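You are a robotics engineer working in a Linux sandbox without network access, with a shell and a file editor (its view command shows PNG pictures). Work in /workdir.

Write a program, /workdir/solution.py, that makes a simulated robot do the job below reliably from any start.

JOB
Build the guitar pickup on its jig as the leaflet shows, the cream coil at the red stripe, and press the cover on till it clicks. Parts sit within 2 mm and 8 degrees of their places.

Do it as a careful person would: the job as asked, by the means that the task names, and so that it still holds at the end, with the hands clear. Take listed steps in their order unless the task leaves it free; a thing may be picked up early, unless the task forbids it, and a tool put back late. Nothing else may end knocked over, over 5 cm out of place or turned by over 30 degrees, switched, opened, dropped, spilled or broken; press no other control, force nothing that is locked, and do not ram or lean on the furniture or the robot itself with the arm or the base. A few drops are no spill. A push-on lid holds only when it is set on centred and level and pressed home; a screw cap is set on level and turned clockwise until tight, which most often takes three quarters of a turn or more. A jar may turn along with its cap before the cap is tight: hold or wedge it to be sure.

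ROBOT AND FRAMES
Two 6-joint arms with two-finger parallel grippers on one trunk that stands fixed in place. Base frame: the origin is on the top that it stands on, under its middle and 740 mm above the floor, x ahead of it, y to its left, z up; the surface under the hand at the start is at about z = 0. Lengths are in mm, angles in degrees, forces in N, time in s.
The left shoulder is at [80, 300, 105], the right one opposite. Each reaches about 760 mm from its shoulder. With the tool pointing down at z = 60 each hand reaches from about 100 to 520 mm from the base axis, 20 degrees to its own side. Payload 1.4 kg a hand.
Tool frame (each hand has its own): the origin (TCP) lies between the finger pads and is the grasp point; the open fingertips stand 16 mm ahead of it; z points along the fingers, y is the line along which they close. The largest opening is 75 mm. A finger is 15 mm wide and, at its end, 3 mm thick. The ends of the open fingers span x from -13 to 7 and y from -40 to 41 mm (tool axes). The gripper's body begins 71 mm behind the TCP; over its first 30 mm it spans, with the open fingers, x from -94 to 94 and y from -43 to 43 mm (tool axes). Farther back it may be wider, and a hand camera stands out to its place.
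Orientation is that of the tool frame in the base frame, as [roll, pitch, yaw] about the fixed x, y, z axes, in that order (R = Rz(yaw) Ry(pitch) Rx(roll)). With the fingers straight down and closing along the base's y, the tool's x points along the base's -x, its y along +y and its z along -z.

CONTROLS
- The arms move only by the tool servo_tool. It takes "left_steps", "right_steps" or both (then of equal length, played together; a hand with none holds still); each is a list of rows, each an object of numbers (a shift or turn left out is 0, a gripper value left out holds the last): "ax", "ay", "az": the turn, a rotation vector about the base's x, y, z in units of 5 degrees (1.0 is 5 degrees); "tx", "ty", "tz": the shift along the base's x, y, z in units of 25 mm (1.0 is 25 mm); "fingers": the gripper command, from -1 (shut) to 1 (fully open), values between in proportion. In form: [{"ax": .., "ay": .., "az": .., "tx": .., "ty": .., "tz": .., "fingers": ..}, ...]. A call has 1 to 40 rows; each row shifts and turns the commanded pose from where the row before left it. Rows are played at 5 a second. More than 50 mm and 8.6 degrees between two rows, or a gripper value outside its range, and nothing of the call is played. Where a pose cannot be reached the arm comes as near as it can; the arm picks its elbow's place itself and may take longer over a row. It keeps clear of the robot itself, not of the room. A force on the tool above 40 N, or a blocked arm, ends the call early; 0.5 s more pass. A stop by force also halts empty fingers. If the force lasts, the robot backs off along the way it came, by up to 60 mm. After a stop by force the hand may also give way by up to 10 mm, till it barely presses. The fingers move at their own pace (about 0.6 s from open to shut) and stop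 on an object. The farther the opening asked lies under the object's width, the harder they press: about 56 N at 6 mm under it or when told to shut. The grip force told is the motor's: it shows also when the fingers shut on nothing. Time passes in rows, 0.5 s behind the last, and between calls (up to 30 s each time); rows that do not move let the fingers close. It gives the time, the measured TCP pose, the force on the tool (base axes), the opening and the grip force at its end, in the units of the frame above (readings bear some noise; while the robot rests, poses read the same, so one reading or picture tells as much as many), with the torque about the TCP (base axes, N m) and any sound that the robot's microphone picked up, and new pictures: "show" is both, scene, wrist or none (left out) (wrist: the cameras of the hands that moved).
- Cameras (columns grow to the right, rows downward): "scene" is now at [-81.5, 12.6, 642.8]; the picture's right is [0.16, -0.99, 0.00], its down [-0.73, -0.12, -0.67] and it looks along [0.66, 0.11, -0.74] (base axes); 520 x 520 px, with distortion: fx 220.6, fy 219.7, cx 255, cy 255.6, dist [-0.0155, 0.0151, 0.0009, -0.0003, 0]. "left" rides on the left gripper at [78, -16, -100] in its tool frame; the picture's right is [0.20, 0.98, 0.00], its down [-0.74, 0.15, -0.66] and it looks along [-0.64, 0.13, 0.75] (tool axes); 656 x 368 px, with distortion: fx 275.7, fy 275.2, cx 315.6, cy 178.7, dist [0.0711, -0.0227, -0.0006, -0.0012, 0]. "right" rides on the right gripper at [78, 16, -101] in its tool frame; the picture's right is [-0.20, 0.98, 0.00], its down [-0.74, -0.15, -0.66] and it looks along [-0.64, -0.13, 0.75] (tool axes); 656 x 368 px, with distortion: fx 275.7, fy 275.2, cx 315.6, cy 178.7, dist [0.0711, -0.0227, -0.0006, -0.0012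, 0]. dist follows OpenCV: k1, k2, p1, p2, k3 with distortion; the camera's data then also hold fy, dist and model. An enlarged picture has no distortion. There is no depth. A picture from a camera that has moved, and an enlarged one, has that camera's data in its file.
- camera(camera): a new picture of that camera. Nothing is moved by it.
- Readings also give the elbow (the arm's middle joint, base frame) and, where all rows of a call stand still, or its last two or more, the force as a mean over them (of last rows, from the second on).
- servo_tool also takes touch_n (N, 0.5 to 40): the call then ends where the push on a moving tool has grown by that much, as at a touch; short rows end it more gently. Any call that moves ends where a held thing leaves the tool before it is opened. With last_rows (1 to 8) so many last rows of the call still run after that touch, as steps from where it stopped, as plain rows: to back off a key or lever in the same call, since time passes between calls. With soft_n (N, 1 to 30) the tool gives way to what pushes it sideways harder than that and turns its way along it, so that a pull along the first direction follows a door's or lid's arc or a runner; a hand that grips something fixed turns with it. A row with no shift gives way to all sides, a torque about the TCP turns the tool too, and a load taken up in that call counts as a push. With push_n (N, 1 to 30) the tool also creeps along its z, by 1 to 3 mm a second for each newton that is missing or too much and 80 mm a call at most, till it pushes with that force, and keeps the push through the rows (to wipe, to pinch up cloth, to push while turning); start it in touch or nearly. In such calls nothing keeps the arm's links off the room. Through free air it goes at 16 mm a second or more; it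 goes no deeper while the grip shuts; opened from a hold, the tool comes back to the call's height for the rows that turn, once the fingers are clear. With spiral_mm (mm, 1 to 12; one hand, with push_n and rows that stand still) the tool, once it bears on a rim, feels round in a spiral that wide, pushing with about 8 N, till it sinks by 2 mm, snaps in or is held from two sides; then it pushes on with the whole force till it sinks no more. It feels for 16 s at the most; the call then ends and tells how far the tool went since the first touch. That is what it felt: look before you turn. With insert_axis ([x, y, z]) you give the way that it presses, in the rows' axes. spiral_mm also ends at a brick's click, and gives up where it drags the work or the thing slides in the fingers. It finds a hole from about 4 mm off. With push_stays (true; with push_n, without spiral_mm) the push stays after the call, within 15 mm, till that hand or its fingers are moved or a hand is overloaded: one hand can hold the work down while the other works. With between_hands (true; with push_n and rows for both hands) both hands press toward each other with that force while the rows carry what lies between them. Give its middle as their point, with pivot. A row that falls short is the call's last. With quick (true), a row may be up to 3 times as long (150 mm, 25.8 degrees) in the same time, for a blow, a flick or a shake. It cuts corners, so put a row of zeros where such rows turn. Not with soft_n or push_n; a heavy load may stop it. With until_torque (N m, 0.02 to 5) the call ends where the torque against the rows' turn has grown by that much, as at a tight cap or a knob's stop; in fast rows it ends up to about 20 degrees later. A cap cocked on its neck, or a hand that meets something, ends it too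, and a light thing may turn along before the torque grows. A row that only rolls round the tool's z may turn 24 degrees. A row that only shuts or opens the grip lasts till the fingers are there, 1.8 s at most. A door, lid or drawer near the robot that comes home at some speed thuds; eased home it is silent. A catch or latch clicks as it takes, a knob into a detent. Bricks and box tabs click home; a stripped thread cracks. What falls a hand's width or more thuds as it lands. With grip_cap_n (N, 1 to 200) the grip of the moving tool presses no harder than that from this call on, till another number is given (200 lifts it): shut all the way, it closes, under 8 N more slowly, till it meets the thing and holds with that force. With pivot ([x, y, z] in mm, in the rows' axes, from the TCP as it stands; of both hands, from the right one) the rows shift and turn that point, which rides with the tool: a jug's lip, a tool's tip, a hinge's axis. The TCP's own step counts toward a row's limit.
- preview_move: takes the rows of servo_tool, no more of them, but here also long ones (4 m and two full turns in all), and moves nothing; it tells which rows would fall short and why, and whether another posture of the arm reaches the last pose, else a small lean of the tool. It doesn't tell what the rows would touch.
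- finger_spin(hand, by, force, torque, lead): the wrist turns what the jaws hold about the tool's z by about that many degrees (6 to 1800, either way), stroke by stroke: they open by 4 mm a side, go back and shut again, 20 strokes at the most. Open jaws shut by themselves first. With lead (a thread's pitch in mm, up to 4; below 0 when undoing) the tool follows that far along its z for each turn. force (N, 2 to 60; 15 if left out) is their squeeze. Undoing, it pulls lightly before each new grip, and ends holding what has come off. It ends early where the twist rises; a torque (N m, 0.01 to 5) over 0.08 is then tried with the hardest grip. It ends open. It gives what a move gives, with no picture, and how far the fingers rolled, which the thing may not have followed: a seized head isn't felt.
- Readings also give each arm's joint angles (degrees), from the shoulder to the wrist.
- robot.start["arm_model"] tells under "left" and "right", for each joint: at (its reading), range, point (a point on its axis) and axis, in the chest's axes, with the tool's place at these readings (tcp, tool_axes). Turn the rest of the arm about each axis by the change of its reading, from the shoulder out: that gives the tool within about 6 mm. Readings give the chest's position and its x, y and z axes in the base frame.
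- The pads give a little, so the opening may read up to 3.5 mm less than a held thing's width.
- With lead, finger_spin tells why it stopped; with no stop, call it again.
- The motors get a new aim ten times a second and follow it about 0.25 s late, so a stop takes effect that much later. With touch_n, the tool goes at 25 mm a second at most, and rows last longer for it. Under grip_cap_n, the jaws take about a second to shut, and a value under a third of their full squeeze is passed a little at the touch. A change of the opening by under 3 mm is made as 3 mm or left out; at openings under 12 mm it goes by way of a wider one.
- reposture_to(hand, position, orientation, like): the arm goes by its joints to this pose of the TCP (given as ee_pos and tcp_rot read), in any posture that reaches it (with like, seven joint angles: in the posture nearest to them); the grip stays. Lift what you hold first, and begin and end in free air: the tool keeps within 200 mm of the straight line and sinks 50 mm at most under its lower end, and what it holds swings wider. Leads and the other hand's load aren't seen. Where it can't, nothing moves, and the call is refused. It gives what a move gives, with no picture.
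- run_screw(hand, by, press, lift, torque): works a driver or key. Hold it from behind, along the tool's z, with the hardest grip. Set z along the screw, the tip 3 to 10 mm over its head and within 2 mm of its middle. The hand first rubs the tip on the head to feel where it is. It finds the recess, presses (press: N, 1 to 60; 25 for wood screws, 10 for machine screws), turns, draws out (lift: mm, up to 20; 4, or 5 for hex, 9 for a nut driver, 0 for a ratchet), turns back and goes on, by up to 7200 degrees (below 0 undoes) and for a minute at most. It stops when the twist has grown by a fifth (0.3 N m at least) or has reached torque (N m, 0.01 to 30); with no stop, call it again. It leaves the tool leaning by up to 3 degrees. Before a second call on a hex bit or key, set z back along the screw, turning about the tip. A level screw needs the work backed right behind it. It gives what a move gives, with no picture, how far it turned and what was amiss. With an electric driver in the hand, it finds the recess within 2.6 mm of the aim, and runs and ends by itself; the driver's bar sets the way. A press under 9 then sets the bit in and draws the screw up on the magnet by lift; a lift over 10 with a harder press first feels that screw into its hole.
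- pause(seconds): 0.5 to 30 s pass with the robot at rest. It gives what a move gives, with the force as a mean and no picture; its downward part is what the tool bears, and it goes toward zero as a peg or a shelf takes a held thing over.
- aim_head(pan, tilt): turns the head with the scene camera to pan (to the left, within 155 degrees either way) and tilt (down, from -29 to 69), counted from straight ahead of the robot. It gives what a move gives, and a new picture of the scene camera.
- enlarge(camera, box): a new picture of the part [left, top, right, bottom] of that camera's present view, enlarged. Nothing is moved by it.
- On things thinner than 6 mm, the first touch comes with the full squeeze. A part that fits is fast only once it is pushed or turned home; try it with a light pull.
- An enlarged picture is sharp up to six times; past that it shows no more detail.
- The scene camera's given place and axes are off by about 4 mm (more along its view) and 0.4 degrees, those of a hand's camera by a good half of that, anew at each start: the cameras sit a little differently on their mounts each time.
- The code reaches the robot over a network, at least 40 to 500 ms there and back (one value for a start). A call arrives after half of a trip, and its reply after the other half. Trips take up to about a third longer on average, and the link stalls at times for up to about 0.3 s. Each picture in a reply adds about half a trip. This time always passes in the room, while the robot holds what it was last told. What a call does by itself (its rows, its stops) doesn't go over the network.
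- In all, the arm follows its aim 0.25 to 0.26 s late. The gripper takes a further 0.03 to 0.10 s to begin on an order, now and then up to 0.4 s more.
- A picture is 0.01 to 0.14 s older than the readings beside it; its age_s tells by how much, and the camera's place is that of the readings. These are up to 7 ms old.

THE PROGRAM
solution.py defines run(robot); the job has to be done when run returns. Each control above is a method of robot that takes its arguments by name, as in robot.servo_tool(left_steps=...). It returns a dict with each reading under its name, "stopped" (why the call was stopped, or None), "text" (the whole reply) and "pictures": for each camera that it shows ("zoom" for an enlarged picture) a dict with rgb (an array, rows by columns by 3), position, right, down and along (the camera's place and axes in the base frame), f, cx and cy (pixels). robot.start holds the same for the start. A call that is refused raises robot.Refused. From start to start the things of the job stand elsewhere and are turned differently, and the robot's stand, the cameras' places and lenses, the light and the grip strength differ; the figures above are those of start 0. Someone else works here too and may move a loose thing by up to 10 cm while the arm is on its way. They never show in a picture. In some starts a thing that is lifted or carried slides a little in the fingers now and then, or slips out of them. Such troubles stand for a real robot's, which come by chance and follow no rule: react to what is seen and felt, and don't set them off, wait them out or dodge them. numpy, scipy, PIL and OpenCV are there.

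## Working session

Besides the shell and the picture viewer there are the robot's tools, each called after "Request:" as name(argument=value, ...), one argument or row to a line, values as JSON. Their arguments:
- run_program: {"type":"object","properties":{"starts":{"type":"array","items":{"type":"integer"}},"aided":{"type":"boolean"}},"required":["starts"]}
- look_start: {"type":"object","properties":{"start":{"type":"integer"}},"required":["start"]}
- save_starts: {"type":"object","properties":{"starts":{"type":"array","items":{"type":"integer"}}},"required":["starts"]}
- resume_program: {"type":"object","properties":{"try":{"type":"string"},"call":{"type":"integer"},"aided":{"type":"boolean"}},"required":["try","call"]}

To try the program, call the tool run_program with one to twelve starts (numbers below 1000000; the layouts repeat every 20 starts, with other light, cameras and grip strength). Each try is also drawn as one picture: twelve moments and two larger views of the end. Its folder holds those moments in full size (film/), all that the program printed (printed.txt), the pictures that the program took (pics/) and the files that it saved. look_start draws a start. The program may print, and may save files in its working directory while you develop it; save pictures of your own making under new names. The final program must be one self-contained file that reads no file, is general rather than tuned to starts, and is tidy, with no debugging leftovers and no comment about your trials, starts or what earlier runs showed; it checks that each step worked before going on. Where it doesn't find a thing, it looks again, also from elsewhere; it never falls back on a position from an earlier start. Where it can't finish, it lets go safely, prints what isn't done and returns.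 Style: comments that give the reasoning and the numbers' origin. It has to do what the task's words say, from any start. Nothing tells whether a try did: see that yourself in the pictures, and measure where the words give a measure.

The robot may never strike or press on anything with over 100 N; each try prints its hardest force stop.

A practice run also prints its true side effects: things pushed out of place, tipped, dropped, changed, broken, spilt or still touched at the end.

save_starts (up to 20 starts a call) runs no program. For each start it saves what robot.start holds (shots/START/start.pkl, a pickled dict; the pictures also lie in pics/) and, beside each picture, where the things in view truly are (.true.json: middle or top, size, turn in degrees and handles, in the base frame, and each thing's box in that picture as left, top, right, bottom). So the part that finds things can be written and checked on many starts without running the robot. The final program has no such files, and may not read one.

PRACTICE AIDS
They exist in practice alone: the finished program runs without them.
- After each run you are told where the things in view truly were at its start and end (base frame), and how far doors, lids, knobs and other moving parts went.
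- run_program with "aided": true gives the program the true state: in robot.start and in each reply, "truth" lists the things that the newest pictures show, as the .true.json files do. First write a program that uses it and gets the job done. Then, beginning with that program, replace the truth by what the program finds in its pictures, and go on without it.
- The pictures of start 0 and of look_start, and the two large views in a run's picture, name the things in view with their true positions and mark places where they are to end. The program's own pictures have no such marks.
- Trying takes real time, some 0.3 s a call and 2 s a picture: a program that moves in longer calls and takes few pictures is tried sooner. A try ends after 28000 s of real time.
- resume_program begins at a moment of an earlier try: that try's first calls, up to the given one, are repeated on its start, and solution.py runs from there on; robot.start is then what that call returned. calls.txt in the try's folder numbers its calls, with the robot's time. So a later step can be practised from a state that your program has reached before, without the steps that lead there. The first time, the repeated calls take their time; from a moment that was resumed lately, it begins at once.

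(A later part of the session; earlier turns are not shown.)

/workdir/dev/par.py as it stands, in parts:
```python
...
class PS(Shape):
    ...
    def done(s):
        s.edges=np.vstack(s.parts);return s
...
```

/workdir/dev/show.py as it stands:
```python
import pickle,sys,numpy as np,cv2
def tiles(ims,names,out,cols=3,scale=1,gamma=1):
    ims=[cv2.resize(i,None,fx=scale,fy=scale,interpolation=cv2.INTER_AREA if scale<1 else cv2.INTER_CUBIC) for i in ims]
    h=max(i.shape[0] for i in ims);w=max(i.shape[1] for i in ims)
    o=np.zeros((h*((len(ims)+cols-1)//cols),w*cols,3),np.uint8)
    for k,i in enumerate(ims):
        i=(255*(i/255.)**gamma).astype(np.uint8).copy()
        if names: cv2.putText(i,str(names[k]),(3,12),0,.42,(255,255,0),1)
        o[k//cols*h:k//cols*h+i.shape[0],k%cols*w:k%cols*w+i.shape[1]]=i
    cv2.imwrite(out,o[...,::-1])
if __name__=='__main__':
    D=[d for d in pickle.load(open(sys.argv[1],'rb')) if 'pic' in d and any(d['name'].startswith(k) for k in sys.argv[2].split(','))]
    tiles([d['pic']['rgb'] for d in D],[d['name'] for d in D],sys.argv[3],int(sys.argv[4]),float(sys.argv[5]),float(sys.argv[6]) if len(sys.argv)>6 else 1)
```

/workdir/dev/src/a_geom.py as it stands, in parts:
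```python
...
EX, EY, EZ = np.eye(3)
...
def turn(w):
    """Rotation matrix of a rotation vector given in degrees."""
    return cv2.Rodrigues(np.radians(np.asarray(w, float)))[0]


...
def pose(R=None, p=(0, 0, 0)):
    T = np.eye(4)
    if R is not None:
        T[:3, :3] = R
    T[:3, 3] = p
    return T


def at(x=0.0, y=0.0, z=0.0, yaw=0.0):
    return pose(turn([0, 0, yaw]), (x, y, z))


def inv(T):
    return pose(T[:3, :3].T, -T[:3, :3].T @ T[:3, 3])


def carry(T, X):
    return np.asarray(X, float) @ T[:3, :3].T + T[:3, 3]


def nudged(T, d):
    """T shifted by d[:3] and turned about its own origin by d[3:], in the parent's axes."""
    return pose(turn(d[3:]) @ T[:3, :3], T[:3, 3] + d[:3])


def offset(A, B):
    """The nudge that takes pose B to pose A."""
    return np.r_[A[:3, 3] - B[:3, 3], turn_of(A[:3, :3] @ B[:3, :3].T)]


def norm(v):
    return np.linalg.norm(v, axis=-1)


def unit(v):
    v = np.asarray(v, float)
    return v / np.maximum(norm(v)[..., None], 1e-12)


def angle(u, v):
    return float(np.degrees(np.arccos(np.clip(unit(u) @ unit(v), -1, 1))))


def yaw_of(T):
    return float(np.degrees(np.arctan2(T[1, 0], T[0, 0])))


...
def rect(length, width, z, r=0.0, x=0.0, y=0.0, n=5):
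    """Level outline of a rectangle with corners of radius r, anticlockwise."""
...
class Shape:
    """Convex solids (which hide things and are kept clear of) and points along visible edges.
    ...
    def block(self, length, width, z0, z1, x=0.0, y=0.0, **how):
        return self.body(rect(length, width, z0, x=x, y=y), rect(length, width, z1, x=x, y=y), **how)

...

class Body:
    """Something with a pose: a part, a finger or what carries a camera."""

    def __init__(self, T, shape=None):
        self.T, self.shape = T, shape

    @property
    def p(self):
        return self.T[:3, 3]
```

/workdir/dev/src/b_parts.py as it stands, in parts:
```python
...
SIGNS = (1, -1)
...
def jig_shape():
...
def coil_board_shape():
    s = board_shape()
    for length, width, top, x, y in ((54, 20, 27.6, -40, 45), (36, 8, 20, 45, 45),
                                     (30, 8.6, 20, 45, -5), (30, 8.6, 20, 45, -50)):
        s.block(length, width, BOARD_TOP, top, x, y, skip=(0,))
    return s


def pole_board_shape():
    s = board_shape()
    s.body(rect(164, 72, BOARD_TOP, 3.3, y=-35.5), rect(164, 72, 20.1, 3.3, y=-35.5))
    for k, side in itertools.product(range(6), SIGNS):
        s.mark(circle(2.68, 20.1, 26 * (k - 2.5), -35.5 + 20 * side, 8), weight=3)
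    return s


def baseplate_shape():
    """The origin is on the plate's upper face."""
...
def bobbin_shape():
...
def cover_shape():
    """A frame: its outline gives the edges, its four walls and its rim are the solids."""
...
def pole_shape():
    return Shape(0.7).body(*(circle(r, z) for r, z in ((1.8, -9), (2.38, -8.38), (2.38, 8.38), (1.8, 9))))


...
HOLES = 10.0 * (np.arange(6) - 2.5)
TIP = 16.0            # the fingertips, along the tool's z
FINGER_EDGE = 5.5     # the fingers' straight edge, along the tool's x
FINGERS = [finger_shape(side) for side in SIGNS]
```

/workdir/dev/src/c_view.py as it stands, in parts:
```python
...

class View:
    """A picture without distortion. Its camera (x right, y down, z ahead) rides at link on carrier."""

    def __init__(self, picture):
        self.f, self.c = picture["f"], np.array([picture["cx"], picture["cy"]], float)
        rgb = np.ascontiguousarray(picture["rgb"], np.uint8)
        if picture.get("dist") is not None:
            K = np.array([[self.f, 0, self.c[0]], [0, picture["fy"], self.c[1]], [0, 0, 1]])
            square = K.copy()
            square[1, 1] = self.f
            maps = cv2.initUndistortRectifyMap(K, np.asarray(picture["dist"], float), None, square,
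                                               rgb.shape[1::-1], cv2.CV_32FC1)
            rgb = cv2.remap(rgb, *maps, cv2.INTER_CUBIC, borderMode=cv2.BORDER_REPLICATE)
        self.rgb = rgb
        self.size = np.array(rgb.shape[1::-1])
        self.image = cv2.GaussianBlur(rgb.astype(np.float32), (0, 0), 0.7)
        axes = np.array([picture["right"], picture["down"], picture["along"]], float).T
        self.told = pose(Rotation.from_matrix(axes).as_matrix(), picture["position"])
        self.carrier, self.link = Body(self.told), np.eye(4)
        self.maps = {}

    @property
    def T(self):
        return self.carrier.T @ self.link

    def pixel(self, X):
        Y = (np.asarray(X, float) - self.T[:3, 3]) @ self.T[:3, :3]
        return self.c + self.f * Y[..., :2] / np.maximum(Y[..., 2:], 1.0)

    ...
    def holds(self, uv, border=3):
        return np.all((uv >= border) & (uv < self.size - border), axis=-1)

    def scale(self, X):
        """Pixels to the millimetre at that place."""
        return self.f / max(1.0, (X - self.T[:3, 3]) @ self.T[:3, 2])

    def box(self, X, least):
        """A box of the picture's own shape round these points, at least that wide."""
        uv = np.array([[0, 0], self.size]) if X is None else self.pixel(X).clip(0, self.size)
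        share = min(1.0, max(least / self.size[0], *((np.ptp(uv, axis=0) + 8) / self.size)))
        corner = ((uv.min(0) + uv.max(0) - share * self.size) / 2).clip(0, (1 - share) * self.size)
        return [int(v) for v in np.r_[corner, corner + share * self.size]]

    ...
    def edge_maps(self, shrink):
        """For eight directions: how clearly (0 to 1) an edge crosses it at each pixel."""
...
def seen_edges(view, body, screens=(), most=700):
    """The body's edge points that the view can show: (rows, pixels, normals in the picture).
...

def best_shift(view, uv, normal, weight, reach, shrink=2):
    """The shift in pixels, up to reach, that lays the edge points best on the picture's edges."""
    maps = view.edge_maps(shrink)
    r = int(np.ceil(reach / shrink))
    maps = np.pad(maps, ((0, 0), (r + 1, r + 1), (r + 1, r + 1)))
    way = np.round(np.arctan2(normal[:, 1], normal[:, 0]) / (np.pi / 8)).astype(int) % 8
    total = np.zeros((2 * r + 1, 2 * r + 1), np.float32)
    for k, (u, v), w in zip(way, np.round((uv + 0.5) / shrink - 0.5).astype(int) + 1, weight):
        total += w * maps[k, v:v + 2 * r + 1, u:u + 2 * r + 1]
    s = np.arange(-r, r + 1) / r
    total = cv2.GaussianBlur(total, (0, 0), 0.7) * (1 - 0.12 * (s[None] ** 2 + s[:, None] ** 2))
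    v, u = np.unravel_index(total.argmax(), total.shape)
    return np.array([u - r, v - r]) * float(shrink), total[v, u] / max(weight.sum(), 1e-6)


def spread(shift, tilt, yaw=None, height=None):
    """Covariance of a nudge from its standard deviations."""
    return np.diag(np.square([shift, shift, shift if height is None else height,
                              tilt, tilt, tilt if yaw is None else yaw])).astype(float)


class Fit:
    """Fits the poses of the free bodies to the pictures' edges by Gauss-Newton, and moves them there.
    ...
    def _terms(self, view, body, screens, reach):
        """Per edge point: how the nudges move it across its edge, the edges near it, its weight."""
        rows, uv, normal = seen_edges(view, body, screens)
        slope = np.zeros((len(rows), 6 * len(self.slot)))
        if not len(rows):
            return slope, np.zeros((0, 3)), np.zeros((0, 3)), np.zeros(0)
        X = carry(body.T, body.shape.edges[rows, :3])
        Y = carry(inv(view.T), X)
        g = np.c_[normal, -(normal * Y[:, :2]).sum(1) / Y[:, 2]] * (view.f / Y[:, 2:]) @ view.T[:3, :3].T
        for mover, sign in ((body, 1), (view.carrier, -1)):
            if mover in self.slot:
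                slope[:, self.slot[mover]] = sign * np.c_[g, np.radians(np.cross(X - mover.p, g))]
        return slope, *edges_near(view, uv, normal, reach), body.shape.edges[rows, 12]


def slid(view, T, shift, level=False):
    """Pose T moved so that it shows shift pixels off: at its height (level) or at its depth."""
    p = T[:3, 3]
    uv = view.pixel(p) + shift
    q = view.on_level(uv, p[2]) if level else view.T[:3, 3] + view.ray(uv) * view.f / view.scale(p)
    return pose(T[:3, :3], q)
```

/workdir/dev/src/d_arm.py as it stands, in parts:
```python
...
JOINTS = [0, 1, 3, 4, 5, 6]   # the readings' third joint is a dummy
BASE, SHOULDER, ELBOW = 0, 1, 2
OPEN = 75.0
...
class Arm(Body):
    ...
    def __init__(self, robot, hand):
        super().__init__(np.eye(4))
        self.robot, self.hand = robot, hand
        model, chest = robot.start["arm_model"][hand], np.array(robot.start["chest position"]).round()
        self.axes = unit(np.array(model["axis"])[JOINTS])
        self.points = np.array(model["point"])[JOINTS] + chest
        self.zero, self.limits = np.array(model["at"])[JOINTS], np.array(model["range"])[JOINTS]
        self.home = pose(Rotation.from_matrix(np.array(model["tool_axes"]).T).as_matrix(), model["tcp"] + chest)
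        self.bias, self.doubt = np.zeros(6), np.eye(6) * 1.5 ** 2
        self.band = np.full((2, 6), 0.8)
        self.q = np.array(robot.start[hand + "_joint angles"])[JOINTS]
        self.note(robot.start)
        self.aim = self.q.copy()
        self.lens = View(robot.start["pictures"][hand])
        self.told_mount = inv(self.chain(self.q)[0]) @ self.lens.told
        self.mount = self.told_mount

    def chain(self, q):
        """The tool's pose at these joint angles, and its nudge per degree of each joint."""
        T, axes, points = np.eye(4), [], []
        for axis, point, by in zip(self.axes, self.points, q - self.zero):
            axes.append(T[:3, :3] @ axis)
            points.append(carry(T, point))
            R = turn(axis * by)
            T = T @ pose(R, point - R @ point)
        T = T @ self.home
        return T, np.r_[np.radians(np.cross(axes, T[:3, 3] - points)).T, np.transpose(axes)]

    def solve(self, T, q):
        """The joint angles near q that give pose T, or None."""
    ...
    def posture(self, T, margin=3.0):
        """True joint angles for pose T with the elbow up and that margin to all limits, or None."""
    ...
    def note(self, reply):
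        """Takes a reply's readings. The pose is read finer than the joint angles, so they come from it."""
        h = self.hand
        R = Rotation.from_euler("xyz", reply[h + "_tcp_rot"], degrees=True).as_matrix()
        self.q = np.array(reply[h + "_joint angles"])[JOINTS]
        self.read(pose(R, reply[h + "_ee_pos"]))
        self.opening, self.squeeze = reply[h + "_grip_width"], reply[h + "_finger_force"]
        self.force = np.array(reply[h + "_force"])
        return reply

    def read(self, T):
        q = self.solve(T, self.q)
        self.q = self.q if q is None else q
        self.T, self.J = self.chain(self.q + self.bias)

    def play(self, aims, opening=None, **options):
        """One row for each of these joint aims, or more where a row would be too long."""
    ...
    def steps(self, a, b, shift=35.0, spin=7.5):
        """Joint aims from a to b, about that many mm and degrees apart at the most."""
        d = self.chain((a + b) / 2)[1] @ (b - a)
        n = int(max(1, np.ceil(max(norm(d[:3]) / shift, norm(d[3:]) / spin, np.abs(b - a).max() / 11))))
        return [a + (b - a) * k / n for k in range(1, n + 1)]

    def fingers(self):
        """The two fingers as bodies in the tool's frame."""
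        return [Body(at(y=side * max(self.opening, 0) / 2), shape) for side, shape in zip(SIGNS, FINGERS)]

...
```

View /workdir/pics/t.png

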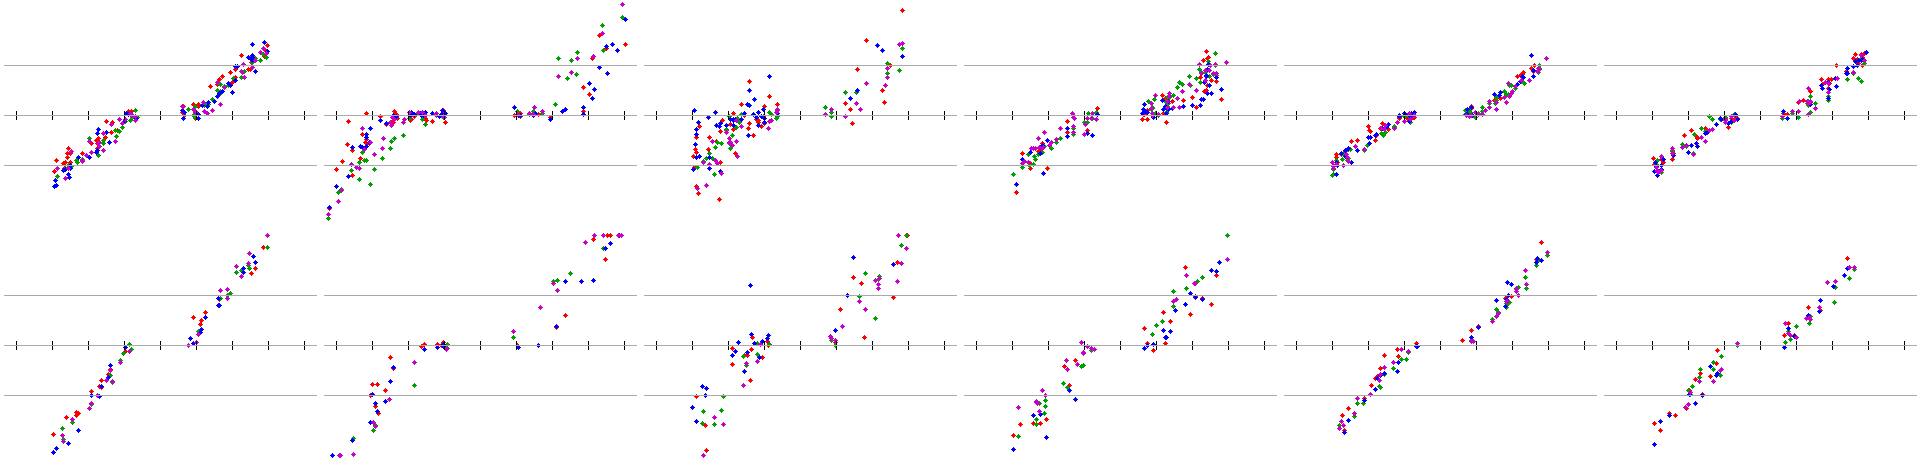

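```bash
cd /workdir/dev
python3 - <<'E'
s=open('src/a_geom.py').read()
i=s.index('class Body:')
s=s[:i]+'''class Body:
    """Something with a pose T. It may ride on a carrier; link is then its pose on that."""

    def __init__(self, link, shape=None, carrier=None):
        self.link, self.shape, self.carrier = link, shape, carrier

    @property
    def T(self):
        return self.link if self.carrier is None else self.carrier.T @ self.link

    @T.setter
    def T(self, T):
        self.link = T if self.carrier is None else inv(self.carrier.T) @ T

    @property
    def p(self):
        return self.T[:3, 3]

    def ride(self, carrier):
        T = self.T
        self.carrier = carrier
        self.T = T

    def corners(self):
        return carry(self.T, self.shape.corners)
'''
s=s.replace('''def unit(v):''','''def cross(a, b):
    return a[..., [1, 2, 0]] * b[..., [2, 0, 1]] - a[..., [2, 0, 1]] * b[..., [1, 2, 0]]


def unit(v):''').replace('np.cross(','cross(')
s=s.replace('''def yaw_of(T):''','''def raised(T, by):
    return pose(T[:3, :3], T[:3, 3] + by * EZ)


def both(R):
    """The rotation R for the shift and the turn of a nudge at once."""
    return block_diag(R, R)


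def yaw_of(T):''')
open('src/a_geom.py','w').write(s)

s=open('src/c_view.py').read().replace('np.cross(','cross(')
s=s.replace('class View:','class View(Body):').replace('''Its camera (x right, y down, z ahead) rides at link on carrier."""''','''Its pose is the camera's: x right, y down, z ahead."""''')
s=s.replace('''        self.carrier, self.link = Body(self.told), np.eye(4)
        self.maps = {}

    @property
    def T(self):
        return self.carrier.T @ self.link
''','''        self.maps = {}
        super().__init__(self.told)
''')
s=s.replace('''        Y = (np.asarray(X, float) - self.T[:3, 3]) @ self.T[:3, :3]
''','''        Y = carry(inv(self.T), X)
''')
s=s.replace("((body, 1), (view.carrier, -1))","((body, 1), (view, -1), (view.carrier, -1))")
s=s.replace('''    def box(self, X, least):''','''    def shows(self, body):
        """Whether any of the body may lie in the picture."""
        depth = (body.p - self.p) @ self.T[:3, 2]
        r = 1.5 * body.shape.radius
        return depth > -r and (depth < r or self.holds(self.pixel(body.p), -r * self.f / (depth - r / 2)))

    def box(self, X, least):''')
i=s.index('def best_shift(');j=s.index('def spread(')
s=s[:i]+'''def shift_scores(maps, uv, normal, weight, reach, shrink):
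    """How well (0 to 1) the edge points lie on the maps' edges at each shift up to reach pixels."""
    r = int(np.ceil(reach / shrink))
    way = np.round(np.arctan2(normal[:, 1], normal[:, 0]) / (np.pi / 8)).astype(int) % 8
    total = np.zeros((2 * r + 1, 2 * r + 1), np.float32)
    for k, (u, v), w in zip(way, np.round((uv + 0.5) / shrink - 0.5).astype(int), weight):
        patch = maps[k, max(v - r, 0):max(v + r + 1, 0), max(u - r, 0):max(u + r + 1, 0)]
        total[max(r - v, 0):, max(r - u, 0):][:patch.shape[0], :patch.shape[1]] += w * patch
    return total / max(weight.sum(), 1e-6)


def best_shift(view, bodies, screens, reach):
    """The shift in pixels, up to reach, that lays the bodies' edges best on the picture's, and its score."""
    seen = [(body, *seen_edges(view, body, screens, 250)) for body in bodies]
    uv, normal = (np.concatenate([s[k] for s in seen]) for k in (2, 3))
    weight = np.concatenate([body.shape.edges[rows, 12] for body, rows, _, _ in seen])
    total = cv2.GaussianBlur(shift_scores(view.edge_maps(2), uv, normal, weight, reach, 2), (0, 0), 0.7)
    r = len(total) // 2
    s = np.arange(-r, r + 1) / r
    total *= 1 - 0.12 * (s[None] ** 2 + s[:, None] ** 2)   # of two like fits, the nearer
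    v, u = np.unravel_index(total.argmax(), total.shape)
    return 2.0 * np.array([u - r, v - r]), float(total[v, u])


'''+s[j:]
i=s.index('def slid(')
s=s[:i]+'''def seek(view, mover, cov, bodies, screens, others=None):
    """Like Fit for one view, but from as far off as cov allows: it first tries shifts and turns.

    The mover is the camera, its carrier or the one body; others are further free bodies."""
    prior, sign = mover.T, 1 if mover in bodies else -1
    points = [carry(b.T, b.shape.edges[seen_edges(view, b, screens, 60)[0], :3]) for b in bodies]
    X = np.concatenate(points + [np.zeros((0, 3))])
    if len(X) > 5:
        middle = X.mean(0)
        # H is how the middle of what is seen moves in the picture with the mover's nudge.
        g = np.array([view.pixel(middle + 0.1 * e) - view.pixel(middle) for e in np.eye(3)]).T / 0.1
        H = sign * np.c_[g, np.radians(cross(middle - mover.p, g))]
        gain = cov @ H.T @ np.linalg.inv(H @ cov @ H.T + 0.25 * np.eye(2))
        reach = min(150.0, 3.5 * np.linalg.eigvalsh(H @ cov @ H.T)[-1] ** 0.5)
        rest = cov - gain @ H @ cov
        swing = rest[:, 5] / rest[5, 5] ** 0.5
        sweep = np.radians(swing[5]) * np.sqrt((norm(X - middle) ** 2).mean()) * view.scale(middle)
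        tries = np.linspace(-2.5, 2.5, 2 * min(4, int(sweep)) + 1) if sweep >= 1 else [0]
        found = []
        for k in tries if reach > 4 else ():
            mover.T = nudged(prior, k * swing)
            shift, score = best_shift(view, bodies, screens, reach)
            found.append((score * (1 - 0.01 * k * k), k * swing + gain @ shift))
        mover.T = nudged(prior, max(found, key=lambda f: f[0])[1]) if found else prior
    sights = [(view, body, screens) for body in bodies]
    return Fit({mover: cov} | (others or {}), sights, (7, 5, 3.5, 2.5, 2, 2), {mover: prior})
'''
open('src/c_view.py','w').write(s)

s=open('src/d_arm.py').read().replace('np.cross(axes, T[:3, 3] - points)','cross(np.array(axes), T[:3, 3] - points)')
s=s.replace("BASE, SHOULDER, ELBOW = 0, 1, 2","BASE, SHOULDER, ELBOW, PITCH, YAW, ROLL = range(6)")
s=s.replace("        self.band = np.full((2, 6), 0.8)\n","        self.band = {side: np.array([0.75, 1.7, 0.9, 0.75, 0.75, 0.7]) for side in SIGNS}\n        self.fingers = [Body(np.eye(4), shape, self) for shape in FINGERS]\n        self.held = None\n")
s=s.replace('''        self.force = np.array(reply[h + "_force"])
''','''        for side, finger in zip(SIGNS, self.fingers):
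            finger.link = at(y=side * max(self.opening, 0) / 2)
        # The bias drifts by some hundredths of the way gone; the base's gears have 0.4 degrees of play.
        gone = np.abs(self.q - before)
        self.doubt += np.diag(np.minimum(0.012 * gone, 0.4) ** 2 + 0.04 ** 2)
        self.doubt[BASE, BASE] += 0.3 ** 2 * (gone[BASE] > 0.15)
''').replace('''        h = self.hand
        R = Rot''','''        h, before = self.hand, self.q
        R = Rot''')
i=s.index('    def fingers(')
s=s[:i]+'''    def resync(self):
        """A stopped call leaves the motors' aim unknown; an absolute move to the present pose sets it."""
        T = self.chain(self.q)[0]
        self.aim = self.q.copy()
        self.note(self.robot.reposture_to(
            hand=self.hand, position=T[:3, 3].tolist(), like=np.insert(self.q, 2, 0).tolist(),
            orientation=Rotation.from_matrix(T[:3, :3]).as_euler("xyz", degrees=True).tolist()))

    def bands(self, way):
        """How far the aim has to lead each joint, the way that it is to go, before friction lets go."""
        return np.where(way > 0, self.band[1], -self.band[-1]) * (way != 0)

    def follow(self, path, opening=None):
        """Goes through these true joint angles, with the aim leading by most of the friction."""
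        aims, before = [], self.q
        for q in path:
            q = q - self.bias
            way = np.where(np.abs(q - before) > 0.3, q - before, 0)
            aims += [step + 0.8 * self.bands(way) for step in self.steps(before, q)]
            before = q
        return self.play(aims + [aims[-1], before], opening)

    def nudge(self, dq, learn=True):
        """Moves the joints by dq. A joint follows a brief pulse by half of what exceeds its friction
        band and a longer push by all of it; the bands are learned from what each nudge achieves."""
        q, brief = self.q, np.abs(dq) < 0.6
        brief[SHOULDER] = False
        lead = self.bands(dq)
        n = 0 if not dq[~brief].any() else int(np.clip(np.abs(dq).max() / 0.8 + 2, 2, 8))
        aims = [q + ~brief * (lead + dq * min(1, k / (n - 1))) for k in range(1, n + 1)]
        if dq[brief].any():
            aims.append(q + np.where(brief, lead + 2 * dq, dq))
        self.play(aims + [q + dq])
        short = (dq - (self.q - q)) * np.sign(dq) * np.where(brief, 2, 1)
        for j in np.flatnonzero(dq) if learn else ():
            band = self.band[int(np.sign(dq[j]))]
            band[j] = np.clip(band[j] + np.clip(0.5 * short[j], -0.25, 0.25), 0.3, 3.0 if j == SHOULDER else 2.0)
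        log('   nudge', dq, 'got', self.q - q)  #D

    def grip(self, opening):
        return self.play([self.q] * 3, opening)

    def trust(self, cov):
        """Takes over the pose T that a picture has corrected, with its covariance."""
        q = self.solve(self.T, self.q + self.bias)
        if q is not None:
            back = np.linalg.inv(self.J)
            self.bias, self.doubt = q - self.q, back @ cov @ back.T
        self.T, self.J = self.chain(self.q + self.bias)

    def rise(self, q, link=np.eye(4)):
        """Joint steps that lift a point of the hand by 1 mm. The shoulder does it alone where its arc
        is steep, for the other joints then stay stuck and the path is known; else the wrist helps."""
        T, J = self.chain(q)
        J = J[:3] + np.radians(cross(J[3:].T, carry(T, link[:3, 3]) - T[:3, 3])).T
        out = unit((T[:3, 3] - self.points[BASE]) * [1, 1, 0])
        slope = out @ J[:, SHOULDER] / J[2, SHOULDER]
        v = np.zeros(6)
        v[[SHOULDER, PITCH]] = np.linalg.solve([out @ J[:, [SHOULDER, PITCH]], J[2, [SHOULDER, PITCH]]],
                                               [slope if abs(slope) < 0.27 else 0, 1])
        return np.where(np.abs(v) < 1e-6, 0, v)

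    def picture(self, points=None, least=110):
        """An enlarged picture round these points; all of the view without any."""
        self.lens.T = self.T @ self.mount
        view = View(self.robot.enlarge(camera=self.hand, box=self.lens.box(points, least))["pictures"]["zoom"])
        self.read(view.told @ inv(self.told_mount))
        view.carrier, view.link = self, self.mount
        return view

    def calibrate(self):
        """Finds how the camera sits on the hand (off by 2.5 mm, 0.25 degrees) from the open fingers."""
        view = self.picture(carry(self.T, np.r_[rect(30, 96, -12, x=-9), rect(14, 90, TIP + 4)]))
        fit = seek(view, view, spread(2.5, 0.25), self.fingers, ())
        self.mount = view.link
        log('mount', self.hand, offset(self.mount, self.told_mount), [round(fit.share[f], 2) for f in self.fingers])  #D
        return min(fit.share[finger] for finger in self.fingers) > 0.4
'''
open('src/d_arm.py','w').write(s)
s=open('src/b_parts.py').read().replace('np.cross(','cross(')
open('src/b_parts.py','w').write(s)
E
cat > src/e_things.py <<'E'
# ---------------------------------------------------------------- kinds of things

HALF_TURNS = [at(), at(yaw=180)]
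FLIP = pose(turn([180, 0, 0]))


class Kind:
    """What is the same for all things of a kind.

    box is the part that the fingers may take (sizes, and the height of its top), grips are the axes
    that they may close along with a cost for each, and depths how far down they go, the best first.
    alike are the turns that leave the thing looking the same."""

    def __init__(self, shape, box=None, grips=(), depths=(), alike=(np.eye(4),)):
        self.shape, self.grips, self.depths, self.alike = shape, grips, depths, alike
        if box:
            self.half = np.array(box[:3]) / 2
            self.middle = (box[3] - self.half[2]) * EZ


def bar(length, width, height, depths):
    return Kind(Shape(1.0).block(length, width, -height / 2, height / 2), (length, width, height, height / 2),
                ((1, 0), (0, 3)), depths, HALF_TURNS + [T @ FLIP for T in HALF_TURNS])


JIG, COIL_BOARD, POLE_BOARD = Kind(jig_shape()), Kind(coil_board_shape()), Kind(pole_board_shape())
BASEPLATE = Kind(baseplate_shape(), (68, 36, 6.8, 1.9), ((1, 0), (0, 4)), (9, 6.5, 4.5), HALF_TURNS)
MAGNET = bar(58, 12.3, 5.85, (4.3, 3.2))
SPACER = bar(56, 4, 5.85, (3.2, 2.6))
BOBBIN = Kind(bobbin_shape(), (66.7, 17.3, 11.04, 5.52), ((0, 0), (1, 0.5), (2, 0.5)), (9, 6.5, 4),
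              HALF_TURNS + [T @ FLIP for T in HALF_TURNS])
COVER = Kind(cover_shape(), (71, 39, 19.54, 9.77), ((1, 0), (2, 0.5)), (10, 6.5, 4), HALF_TURNS)
POLE = Kind(pole_shape(), (4.76, 4.76, 18, 9), ((1, 0), (2, 2)), (6, 8, 4.2),
            [at(yaw=yaw) @ T for yaw in range(0, 360, 15) for T in (at(), FLIP)])


class Thing(Body):
    """A thing on the table. cov is how well its pose is known; a steady one serves as a landmark."""

    def __init__(self, kind, T, colour=None, steady=False):
        super().__init__(T, kind.shape)
        self.kind, self.colour, self.steady = kind, colour, steady
        self.cov = spread(2.5, 0.7, 3, 0.4)


class Seat:
    """Where a part belongs: at link on its parent.

    stages are the steps of the way down, each (hover, aim, play): the part waits hover mm over its
    seat till its path through the height aim is true within play mm."""

    def __init__(self, name, kind, colour, parent, link, stages):
        self.name, self.kind, self.colour, self.parent = name, kind, colour, parent
        self.link, self.stages, self.part = link, stages, None

    @property
    def T(self):
        return self.parent.part.T @ self.link


def leaflet(jig):
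    """The seats in the leaflet's order."""
    root = Seat("jig", JIG, None, None, at(), ())
    root.part = jig
    # The plate rests on the jig's block; its legs meet the block 9.6 mm above that, its ears the pins at 5.7.
    plate = Seat("baseplate", BASEPLATE, None, root, at(z=33.2), [(14, 4.5, 0.4)])
    # The bars pass the brass pins (10.75 mm high) and are caught by studs (2.1 mm high).
    seats = [plate, Seat("magnet", MAGNET, None, plate, at(z=2.93), [(15, 8, 0.8), (5.5, 1.5, 0.4)])]
    # Only the studs' side of a spacer's slot (12.25 to 16.85) has a lead-in, so the aim leans that way.
    seats += [Seat("spacer", SPACER, None, plate, at(y=14.25 * k, z=2.93), [(15, 8, 1.0), (5.5, 1.7, 0.35)])
              for k in SIGNS]
    # The pins' points stand 4.9 mm over the bars that the coils lie on.
    coils = {colour: Seat(colour + " coil", BOBBIN, colour, plate, at(y=y, z=11.4), [(9, 4, 0.35)])
             for colour, y in (("cream", -9), ("black", 9))}
    seats += coils.values()
    # A pole stands on the plate, 16.9 mm under the mouth of its hole.
    for metal, coil in (("silver", "cream"), ("gold", "black")):
        seats += [Seat(metal + " pole", POLE, metal, coils[coil], at(x=x, z=-2.4), [(21, 16.5, 0.25)]) for x in HOLES]
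    # The cover's rim comes to lie on the coils; its foot passes them from 18.7 mm up, the plate's rim from 3.7.
    return seats + [Seat("cover", COVER, None, plate, at(z=7.95), [(24, 17, 0.4), (13, 9, 0.6), (7, 3, 0.3)])]
E
cat > src/f_plan.py <<'E'
# ---------------------------------------------------------------- choosing a grip

def finger_points(side):
    """Points round one finger, closer together toward its tip."""
    out = []
    for back in (0, 2, 4.5, 7, 10, 14, 19, 27, 36, 60, 87):
        width, thick = 11 + 0.92 * min(back, 36.5), np.interp(back, (0, 27.3, 36.5, 87), (3.2, 8.15, 11.7, 28))
        for x in FINGER_EDGE - np.linspace(0, width, int(width / (2.2 + back / 12)) + 2):
            out += [(x, side * y, TIP - back) for y in (0.4, thick)]
    return np.array(out)


FINGER_POINTS = [finger_points(side) for side in SIGNS]
# The gripper's body as the manual gives it, the wrist behind it, and the camera's box on either side.
BULK = np.array([(x, y, -71.0) for x in np.linspace(-94, 8, 9) for y in np.linspace(-48, 48, 9)]
                + [(x, y, z) for x in (-94, -44, 8) for y in (-48, 0, 48) for z in (-101, -160, -240)]
                + [(x, y, z) for x in (62, 78, 94) for y in np.linspace(-30, 30, 6) for z in (-85, -115)])
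TIPS = at(z=TIP)


def hand_points(opening):
    """Points on the hand, and how much room each needs beyond the fingertips' own: errors of 1.5 degrees
    grow with the distance from the tips, and the bulk's points lie far apart."""
    X = np.concatenate([P + side * opening / 2 * EY for side, P in zip(SIGNS, FINGER_POINTS)] + [BULK])
    need = 0.026 * norm(X * [1, 0, 1] - TIP * EZ)
    need[-len(BULK):] += 4
    return X, need


def clearance(X, bodies):
    """Distance of points from the table and the bodies."""
    gap = X[:, 2].copy()
    for body in bodies:
        near = np.flatnonzero(norm(X - body.p) < body.shape.radius + 12)
        if len(near):
            gap[near] = np.minimum(gap[near], body.shape.gap(carry(inv(body.T), X[near])))
    return gap


def pose_cost(arm, T, opening, bodies):
    """What it costs to come down to this pose of the tool, or None where that can't be done."""
    X, need = hand_points(opening)
    if (clearance(carry(T, X), bodies) - need).min() < 0:
        return None
    q = arm.posture(T)
    if q is None or q[ELBOW] < 14:
        return None
    # The way in is checked from 1.5 mm up, so that the surface under the tips doesn't count as tight.
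    v = arm.rise(q, TIPS)
    room = min((clearance(carry(arm.chain(q + h * v)[0], X), bodies) - need).min() for h in (1.5, 8, 18))
    if room < 0.5:
        return None
    to_limits = np.minimum(q - arm.limits[:, 0], arm.limits[:, 1] - q)
    # A stretched arm has the most friction, and the wrist has to follow the shoulder near the base.
    return (2 * max(0, 1.9 - room) + 0.25 * np.maximum(0, 12 - to_limits).sum()
            + 0.05 * max(0, 50 - q[ELBOW]) + 0.004 * abs(q[ROLL]))


class Grip:
    """A way to take a part: the tool's pose on it (link), its width there, and the opening on the way."""

    def __init__(self, link, width, opening, cost):
        self.link, self.width, self.opening, self.cost = link, width, opening, cost
        self.arm = None


LEANS = (0, 8, -8, 16, -16, 24, -24, 30, -30, 35, -35, 40)


def grips_of(part):
    """The ways to take the part as it lies, the handiest first."""
    kind, out = part.kind, []
    R = part.T[:3, :3]
    frames = [R]
    if kind is POLE:
        across = unit(cross(R[:, 2], EZ)) if abs(R[2, 2]) < 0.999 else EY
        R = np.c_[cross(across, R[:, 2]), across, R[:, 2]]
        frames = [R @ turn(yaw * EZ) for yaw in range(0, 180, 15)] if abs(R[2, 2]) > 0.7 else [R]
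    middle = carry(part.T, kind.middle)
    for R, (axis, axis_cost), side in itertools.product(frames, kind.grips, SIGNS):
        top = int(np.abs(R[2]).argmax())
        if axis == top or abs(R[2, axis]) > 0.55:
            continue
        up, y = R[:, top] * np.sign(R[2, top]), side * R[:, axis]
        x = cross(y, -up)
        width, height, length = 2 * kind.half[[axis, top, 3 - axis - top]]
        depths = [d for d in kind.depths if d < height + 5 * (kind is BASEPLATE)]
        # Along a part that is short the tips may stand off its middle a little, along a long one more.
        shifts = (0, 3, -3) if length < 17.5 else (0, 3, -3, 6, -6) if length < 30 else (0, 10, -10)
        for lean, (k, depth), shift, spare in itertools.product(LEANS, enumerate(depths), shifts, (3.5, 2)):
            tool = np.c_[x, y, -up] @ turn([0, -lean, 0])
            # With a lean, one corner of the tip is the lowest: that goes to the depth, nearer the middle.
            corner = FINGER_EDGE * np.clip(lean / 16, -1, 1)
            low = middle + up * (height / 2 - depth) + x * (shift + 0.5 * corner)
            p = low - tool @ [corner, 0, TIP] + up * (FINGER_EDGE - abs(corner)) * abs(np.sin(np.radians(lean)))
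            cost = axis_cost + abs(lean) / 16 + 0.7 * k + abs(shift) / 3 + (3.5 - spare) / 2
            out.append(Grip(inv(part.T) @ pose(tool, p), width, min(OPEN, width + 2 * spare), cost))
    return sorted(out, key=lambda grip: grip.cost)


def best_place(arm, kind, link, width, goals, bodies, enough=0.3):
    """(cost, goal, the goal's like pose) of the best way to set down a part that the tool holds at link."""
    best = None
    for goal, extra in goals:
        if best and best[0] <= extra + enough:
            break
        for alike in kind.alike:
            T = goal @ alike @ link
            if T[2, 2] < -0.45:
                cost = pose_cost(arm, T, width + 3, bodies)
                if cost is not None:
                    cost += extra + angle(T[:3, 2], -EZ) / 30
                    if best is None or cost < best[0]:
                        best = cost, goal, alike
    return best


def plan(arms, part, goals, bodies):
    """The best grip with which some arm takes the part and sets it down at one of the goals, or None.

    goals are (pose, cost), the cheapest first."""
    best, least, good = None, np.inf, 0
    others = [body for body in bodies if body is not part]
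    arms = [arm for arm in arms if norm((part.p - arm.points[BASE])[:2]) < 620]
    for grip in grips_of(part):
        if grip.cost > least or good >= 10:
            break
        if not any((goal @ alike @ grip.link)[2, 2] < -0.45 for goal, _ in goals for alike in part.kind.alike[:4]):
            continue
        for arm in arms:
            cost = pose_cost(arm, part.T @ grip.link, grip.opening, others + [part])
            if cost is not None and grip.cost + cost < least:
                place = best_place(arm, part.kind, grip.link, grip.width, goals, others)
                if place:
                    good += 1
                    if grip.cost + cost + place[0] < least:
                        best, least, grip.arm = grip, grip.cost + cost + place[0], arm
    return best
E
```

```text
(no output)
```

View /workdir/start0/pics/000_scene.png

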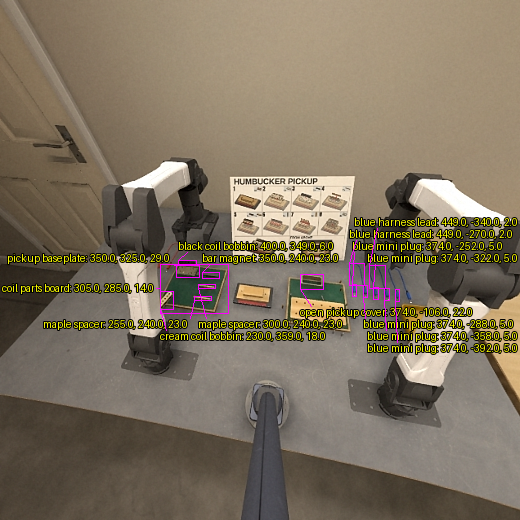

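```bash
cd /workdir; ls -la dev dev/src; wc -l dev/src/*.py; cat dev/lib.py
```

```text
dev:
total 76
drwxr-xr-x 4 agent agent  4096 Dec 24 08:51 .
drwxr-xr-x 7 agent agent  4096 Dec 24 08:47 ..
drwxr-xr-x 2 agent agent  4096 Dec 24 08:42 __pycache__
-rw-r--r-- 1 agent agent  1025 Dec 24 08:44 an1.py
-rw-r--r-- 1 agent agent  1212 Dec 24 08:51 an2.py
-rw-r--r-- 1 agent agent   804 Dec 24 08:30 f1.py
-rw-r--r-- 1 agent agent  1061 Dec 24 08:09 k0.py
-rw-r--r-- 1 agent agent  3904 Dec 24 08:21 kin0.py
-rw-r--r-- 1 agent agent   966 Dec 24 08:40 lib.py
-rw-r--r-- 1 agent agent   959 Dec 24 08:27 m0.py
-rw-r--r-- 1 agent agent 10604 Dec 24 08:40 old_view.py
-rw-r--r-- 1 agent agent  8661 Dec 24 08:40 par.py
-rw-r--r-- 1 agent agent   689 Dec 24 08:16 plot.py
-rw-r--r-- 1 agent agent   916 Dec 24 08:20 show.py
drwxr-xr-x 2 agent agent  4096 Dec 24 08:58 src

dev/src:
total 64
drwxr-xr-x 2 agent agent  4096 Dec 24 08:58 .
drwxr-xr-x 4 agent agent  4096 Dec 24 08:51 ..
-rw-r--r-- 1 agent agent  6855 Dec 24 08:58 a_geom.py
-rw-r--r-- 1 agent agent  4453 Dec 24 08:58 b_parts.py
-rw-r--r-- 1 agent agent 13130 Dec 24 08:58 c_view.py
-rw-r--r-- 1 agent agent  9814 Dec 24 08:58 d_arm.py
-rw-r--r-- 1 agent agent  4077 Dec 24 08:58 e_things.py
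-rw-r--r-- 1 agent agent  6680 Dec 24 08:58 f_plan.py
  202 dev/src/a_geom.py
  107 dev/src/b_parts.py
  236 dev/src/c_view.py
  190 dev/src/d_arm.py
   80 dev/src/e_things.py
  138 dev/src/f_plan.py
  953 total
import glob,os,pickle,json,time,sys
_d=os.path.dirname(os.path.abspath(__file__))
for _f in sorted(glob.glob(_d+'/src/*.py')): exec(compile(open(_f).read(),_f,'exec'))
np.set_printoptions(precision=2,suppress=True,linewidth=170)
sys.path.insert(0,_d)
from show import tiles
def loadpic(f):
    p=json.load(open(f[:-4]+'.json'));p['rgb']=cv2.imread(f)[...,::-1];return p
def draw(view,bodies,screens=(),up=1,gamma=.75,im=None):
    if im is None:
        im=cv2.resize(view.rgb,None,fx=up,fy=up,interpolation=cv2.INTER_CUBIC);im=(255*(im/255.)**gamma).astype(np.uint8)
    C=[(0,255,0),(255,0,255),(0,255,255),(255,255,0),(255,80,0),(80,120,255)]
    for k,b in enumerate(bodies):
        rows,uv,n=seen_edges(view,b,screens,most=3000)
        for u,v in np.round((uv+.5)*up-.5).astype(int): im[v,u]=C[k%6]; im[v,min(u+1,im.shape[1]-1)]=C[k%6]
    return im
def rd(S,h): return pose(Rotation.from_euler('xyz',S[h+'_tcp_rot'],degrees=True).as_matrix(),S[h+'_ee_pos'])
```

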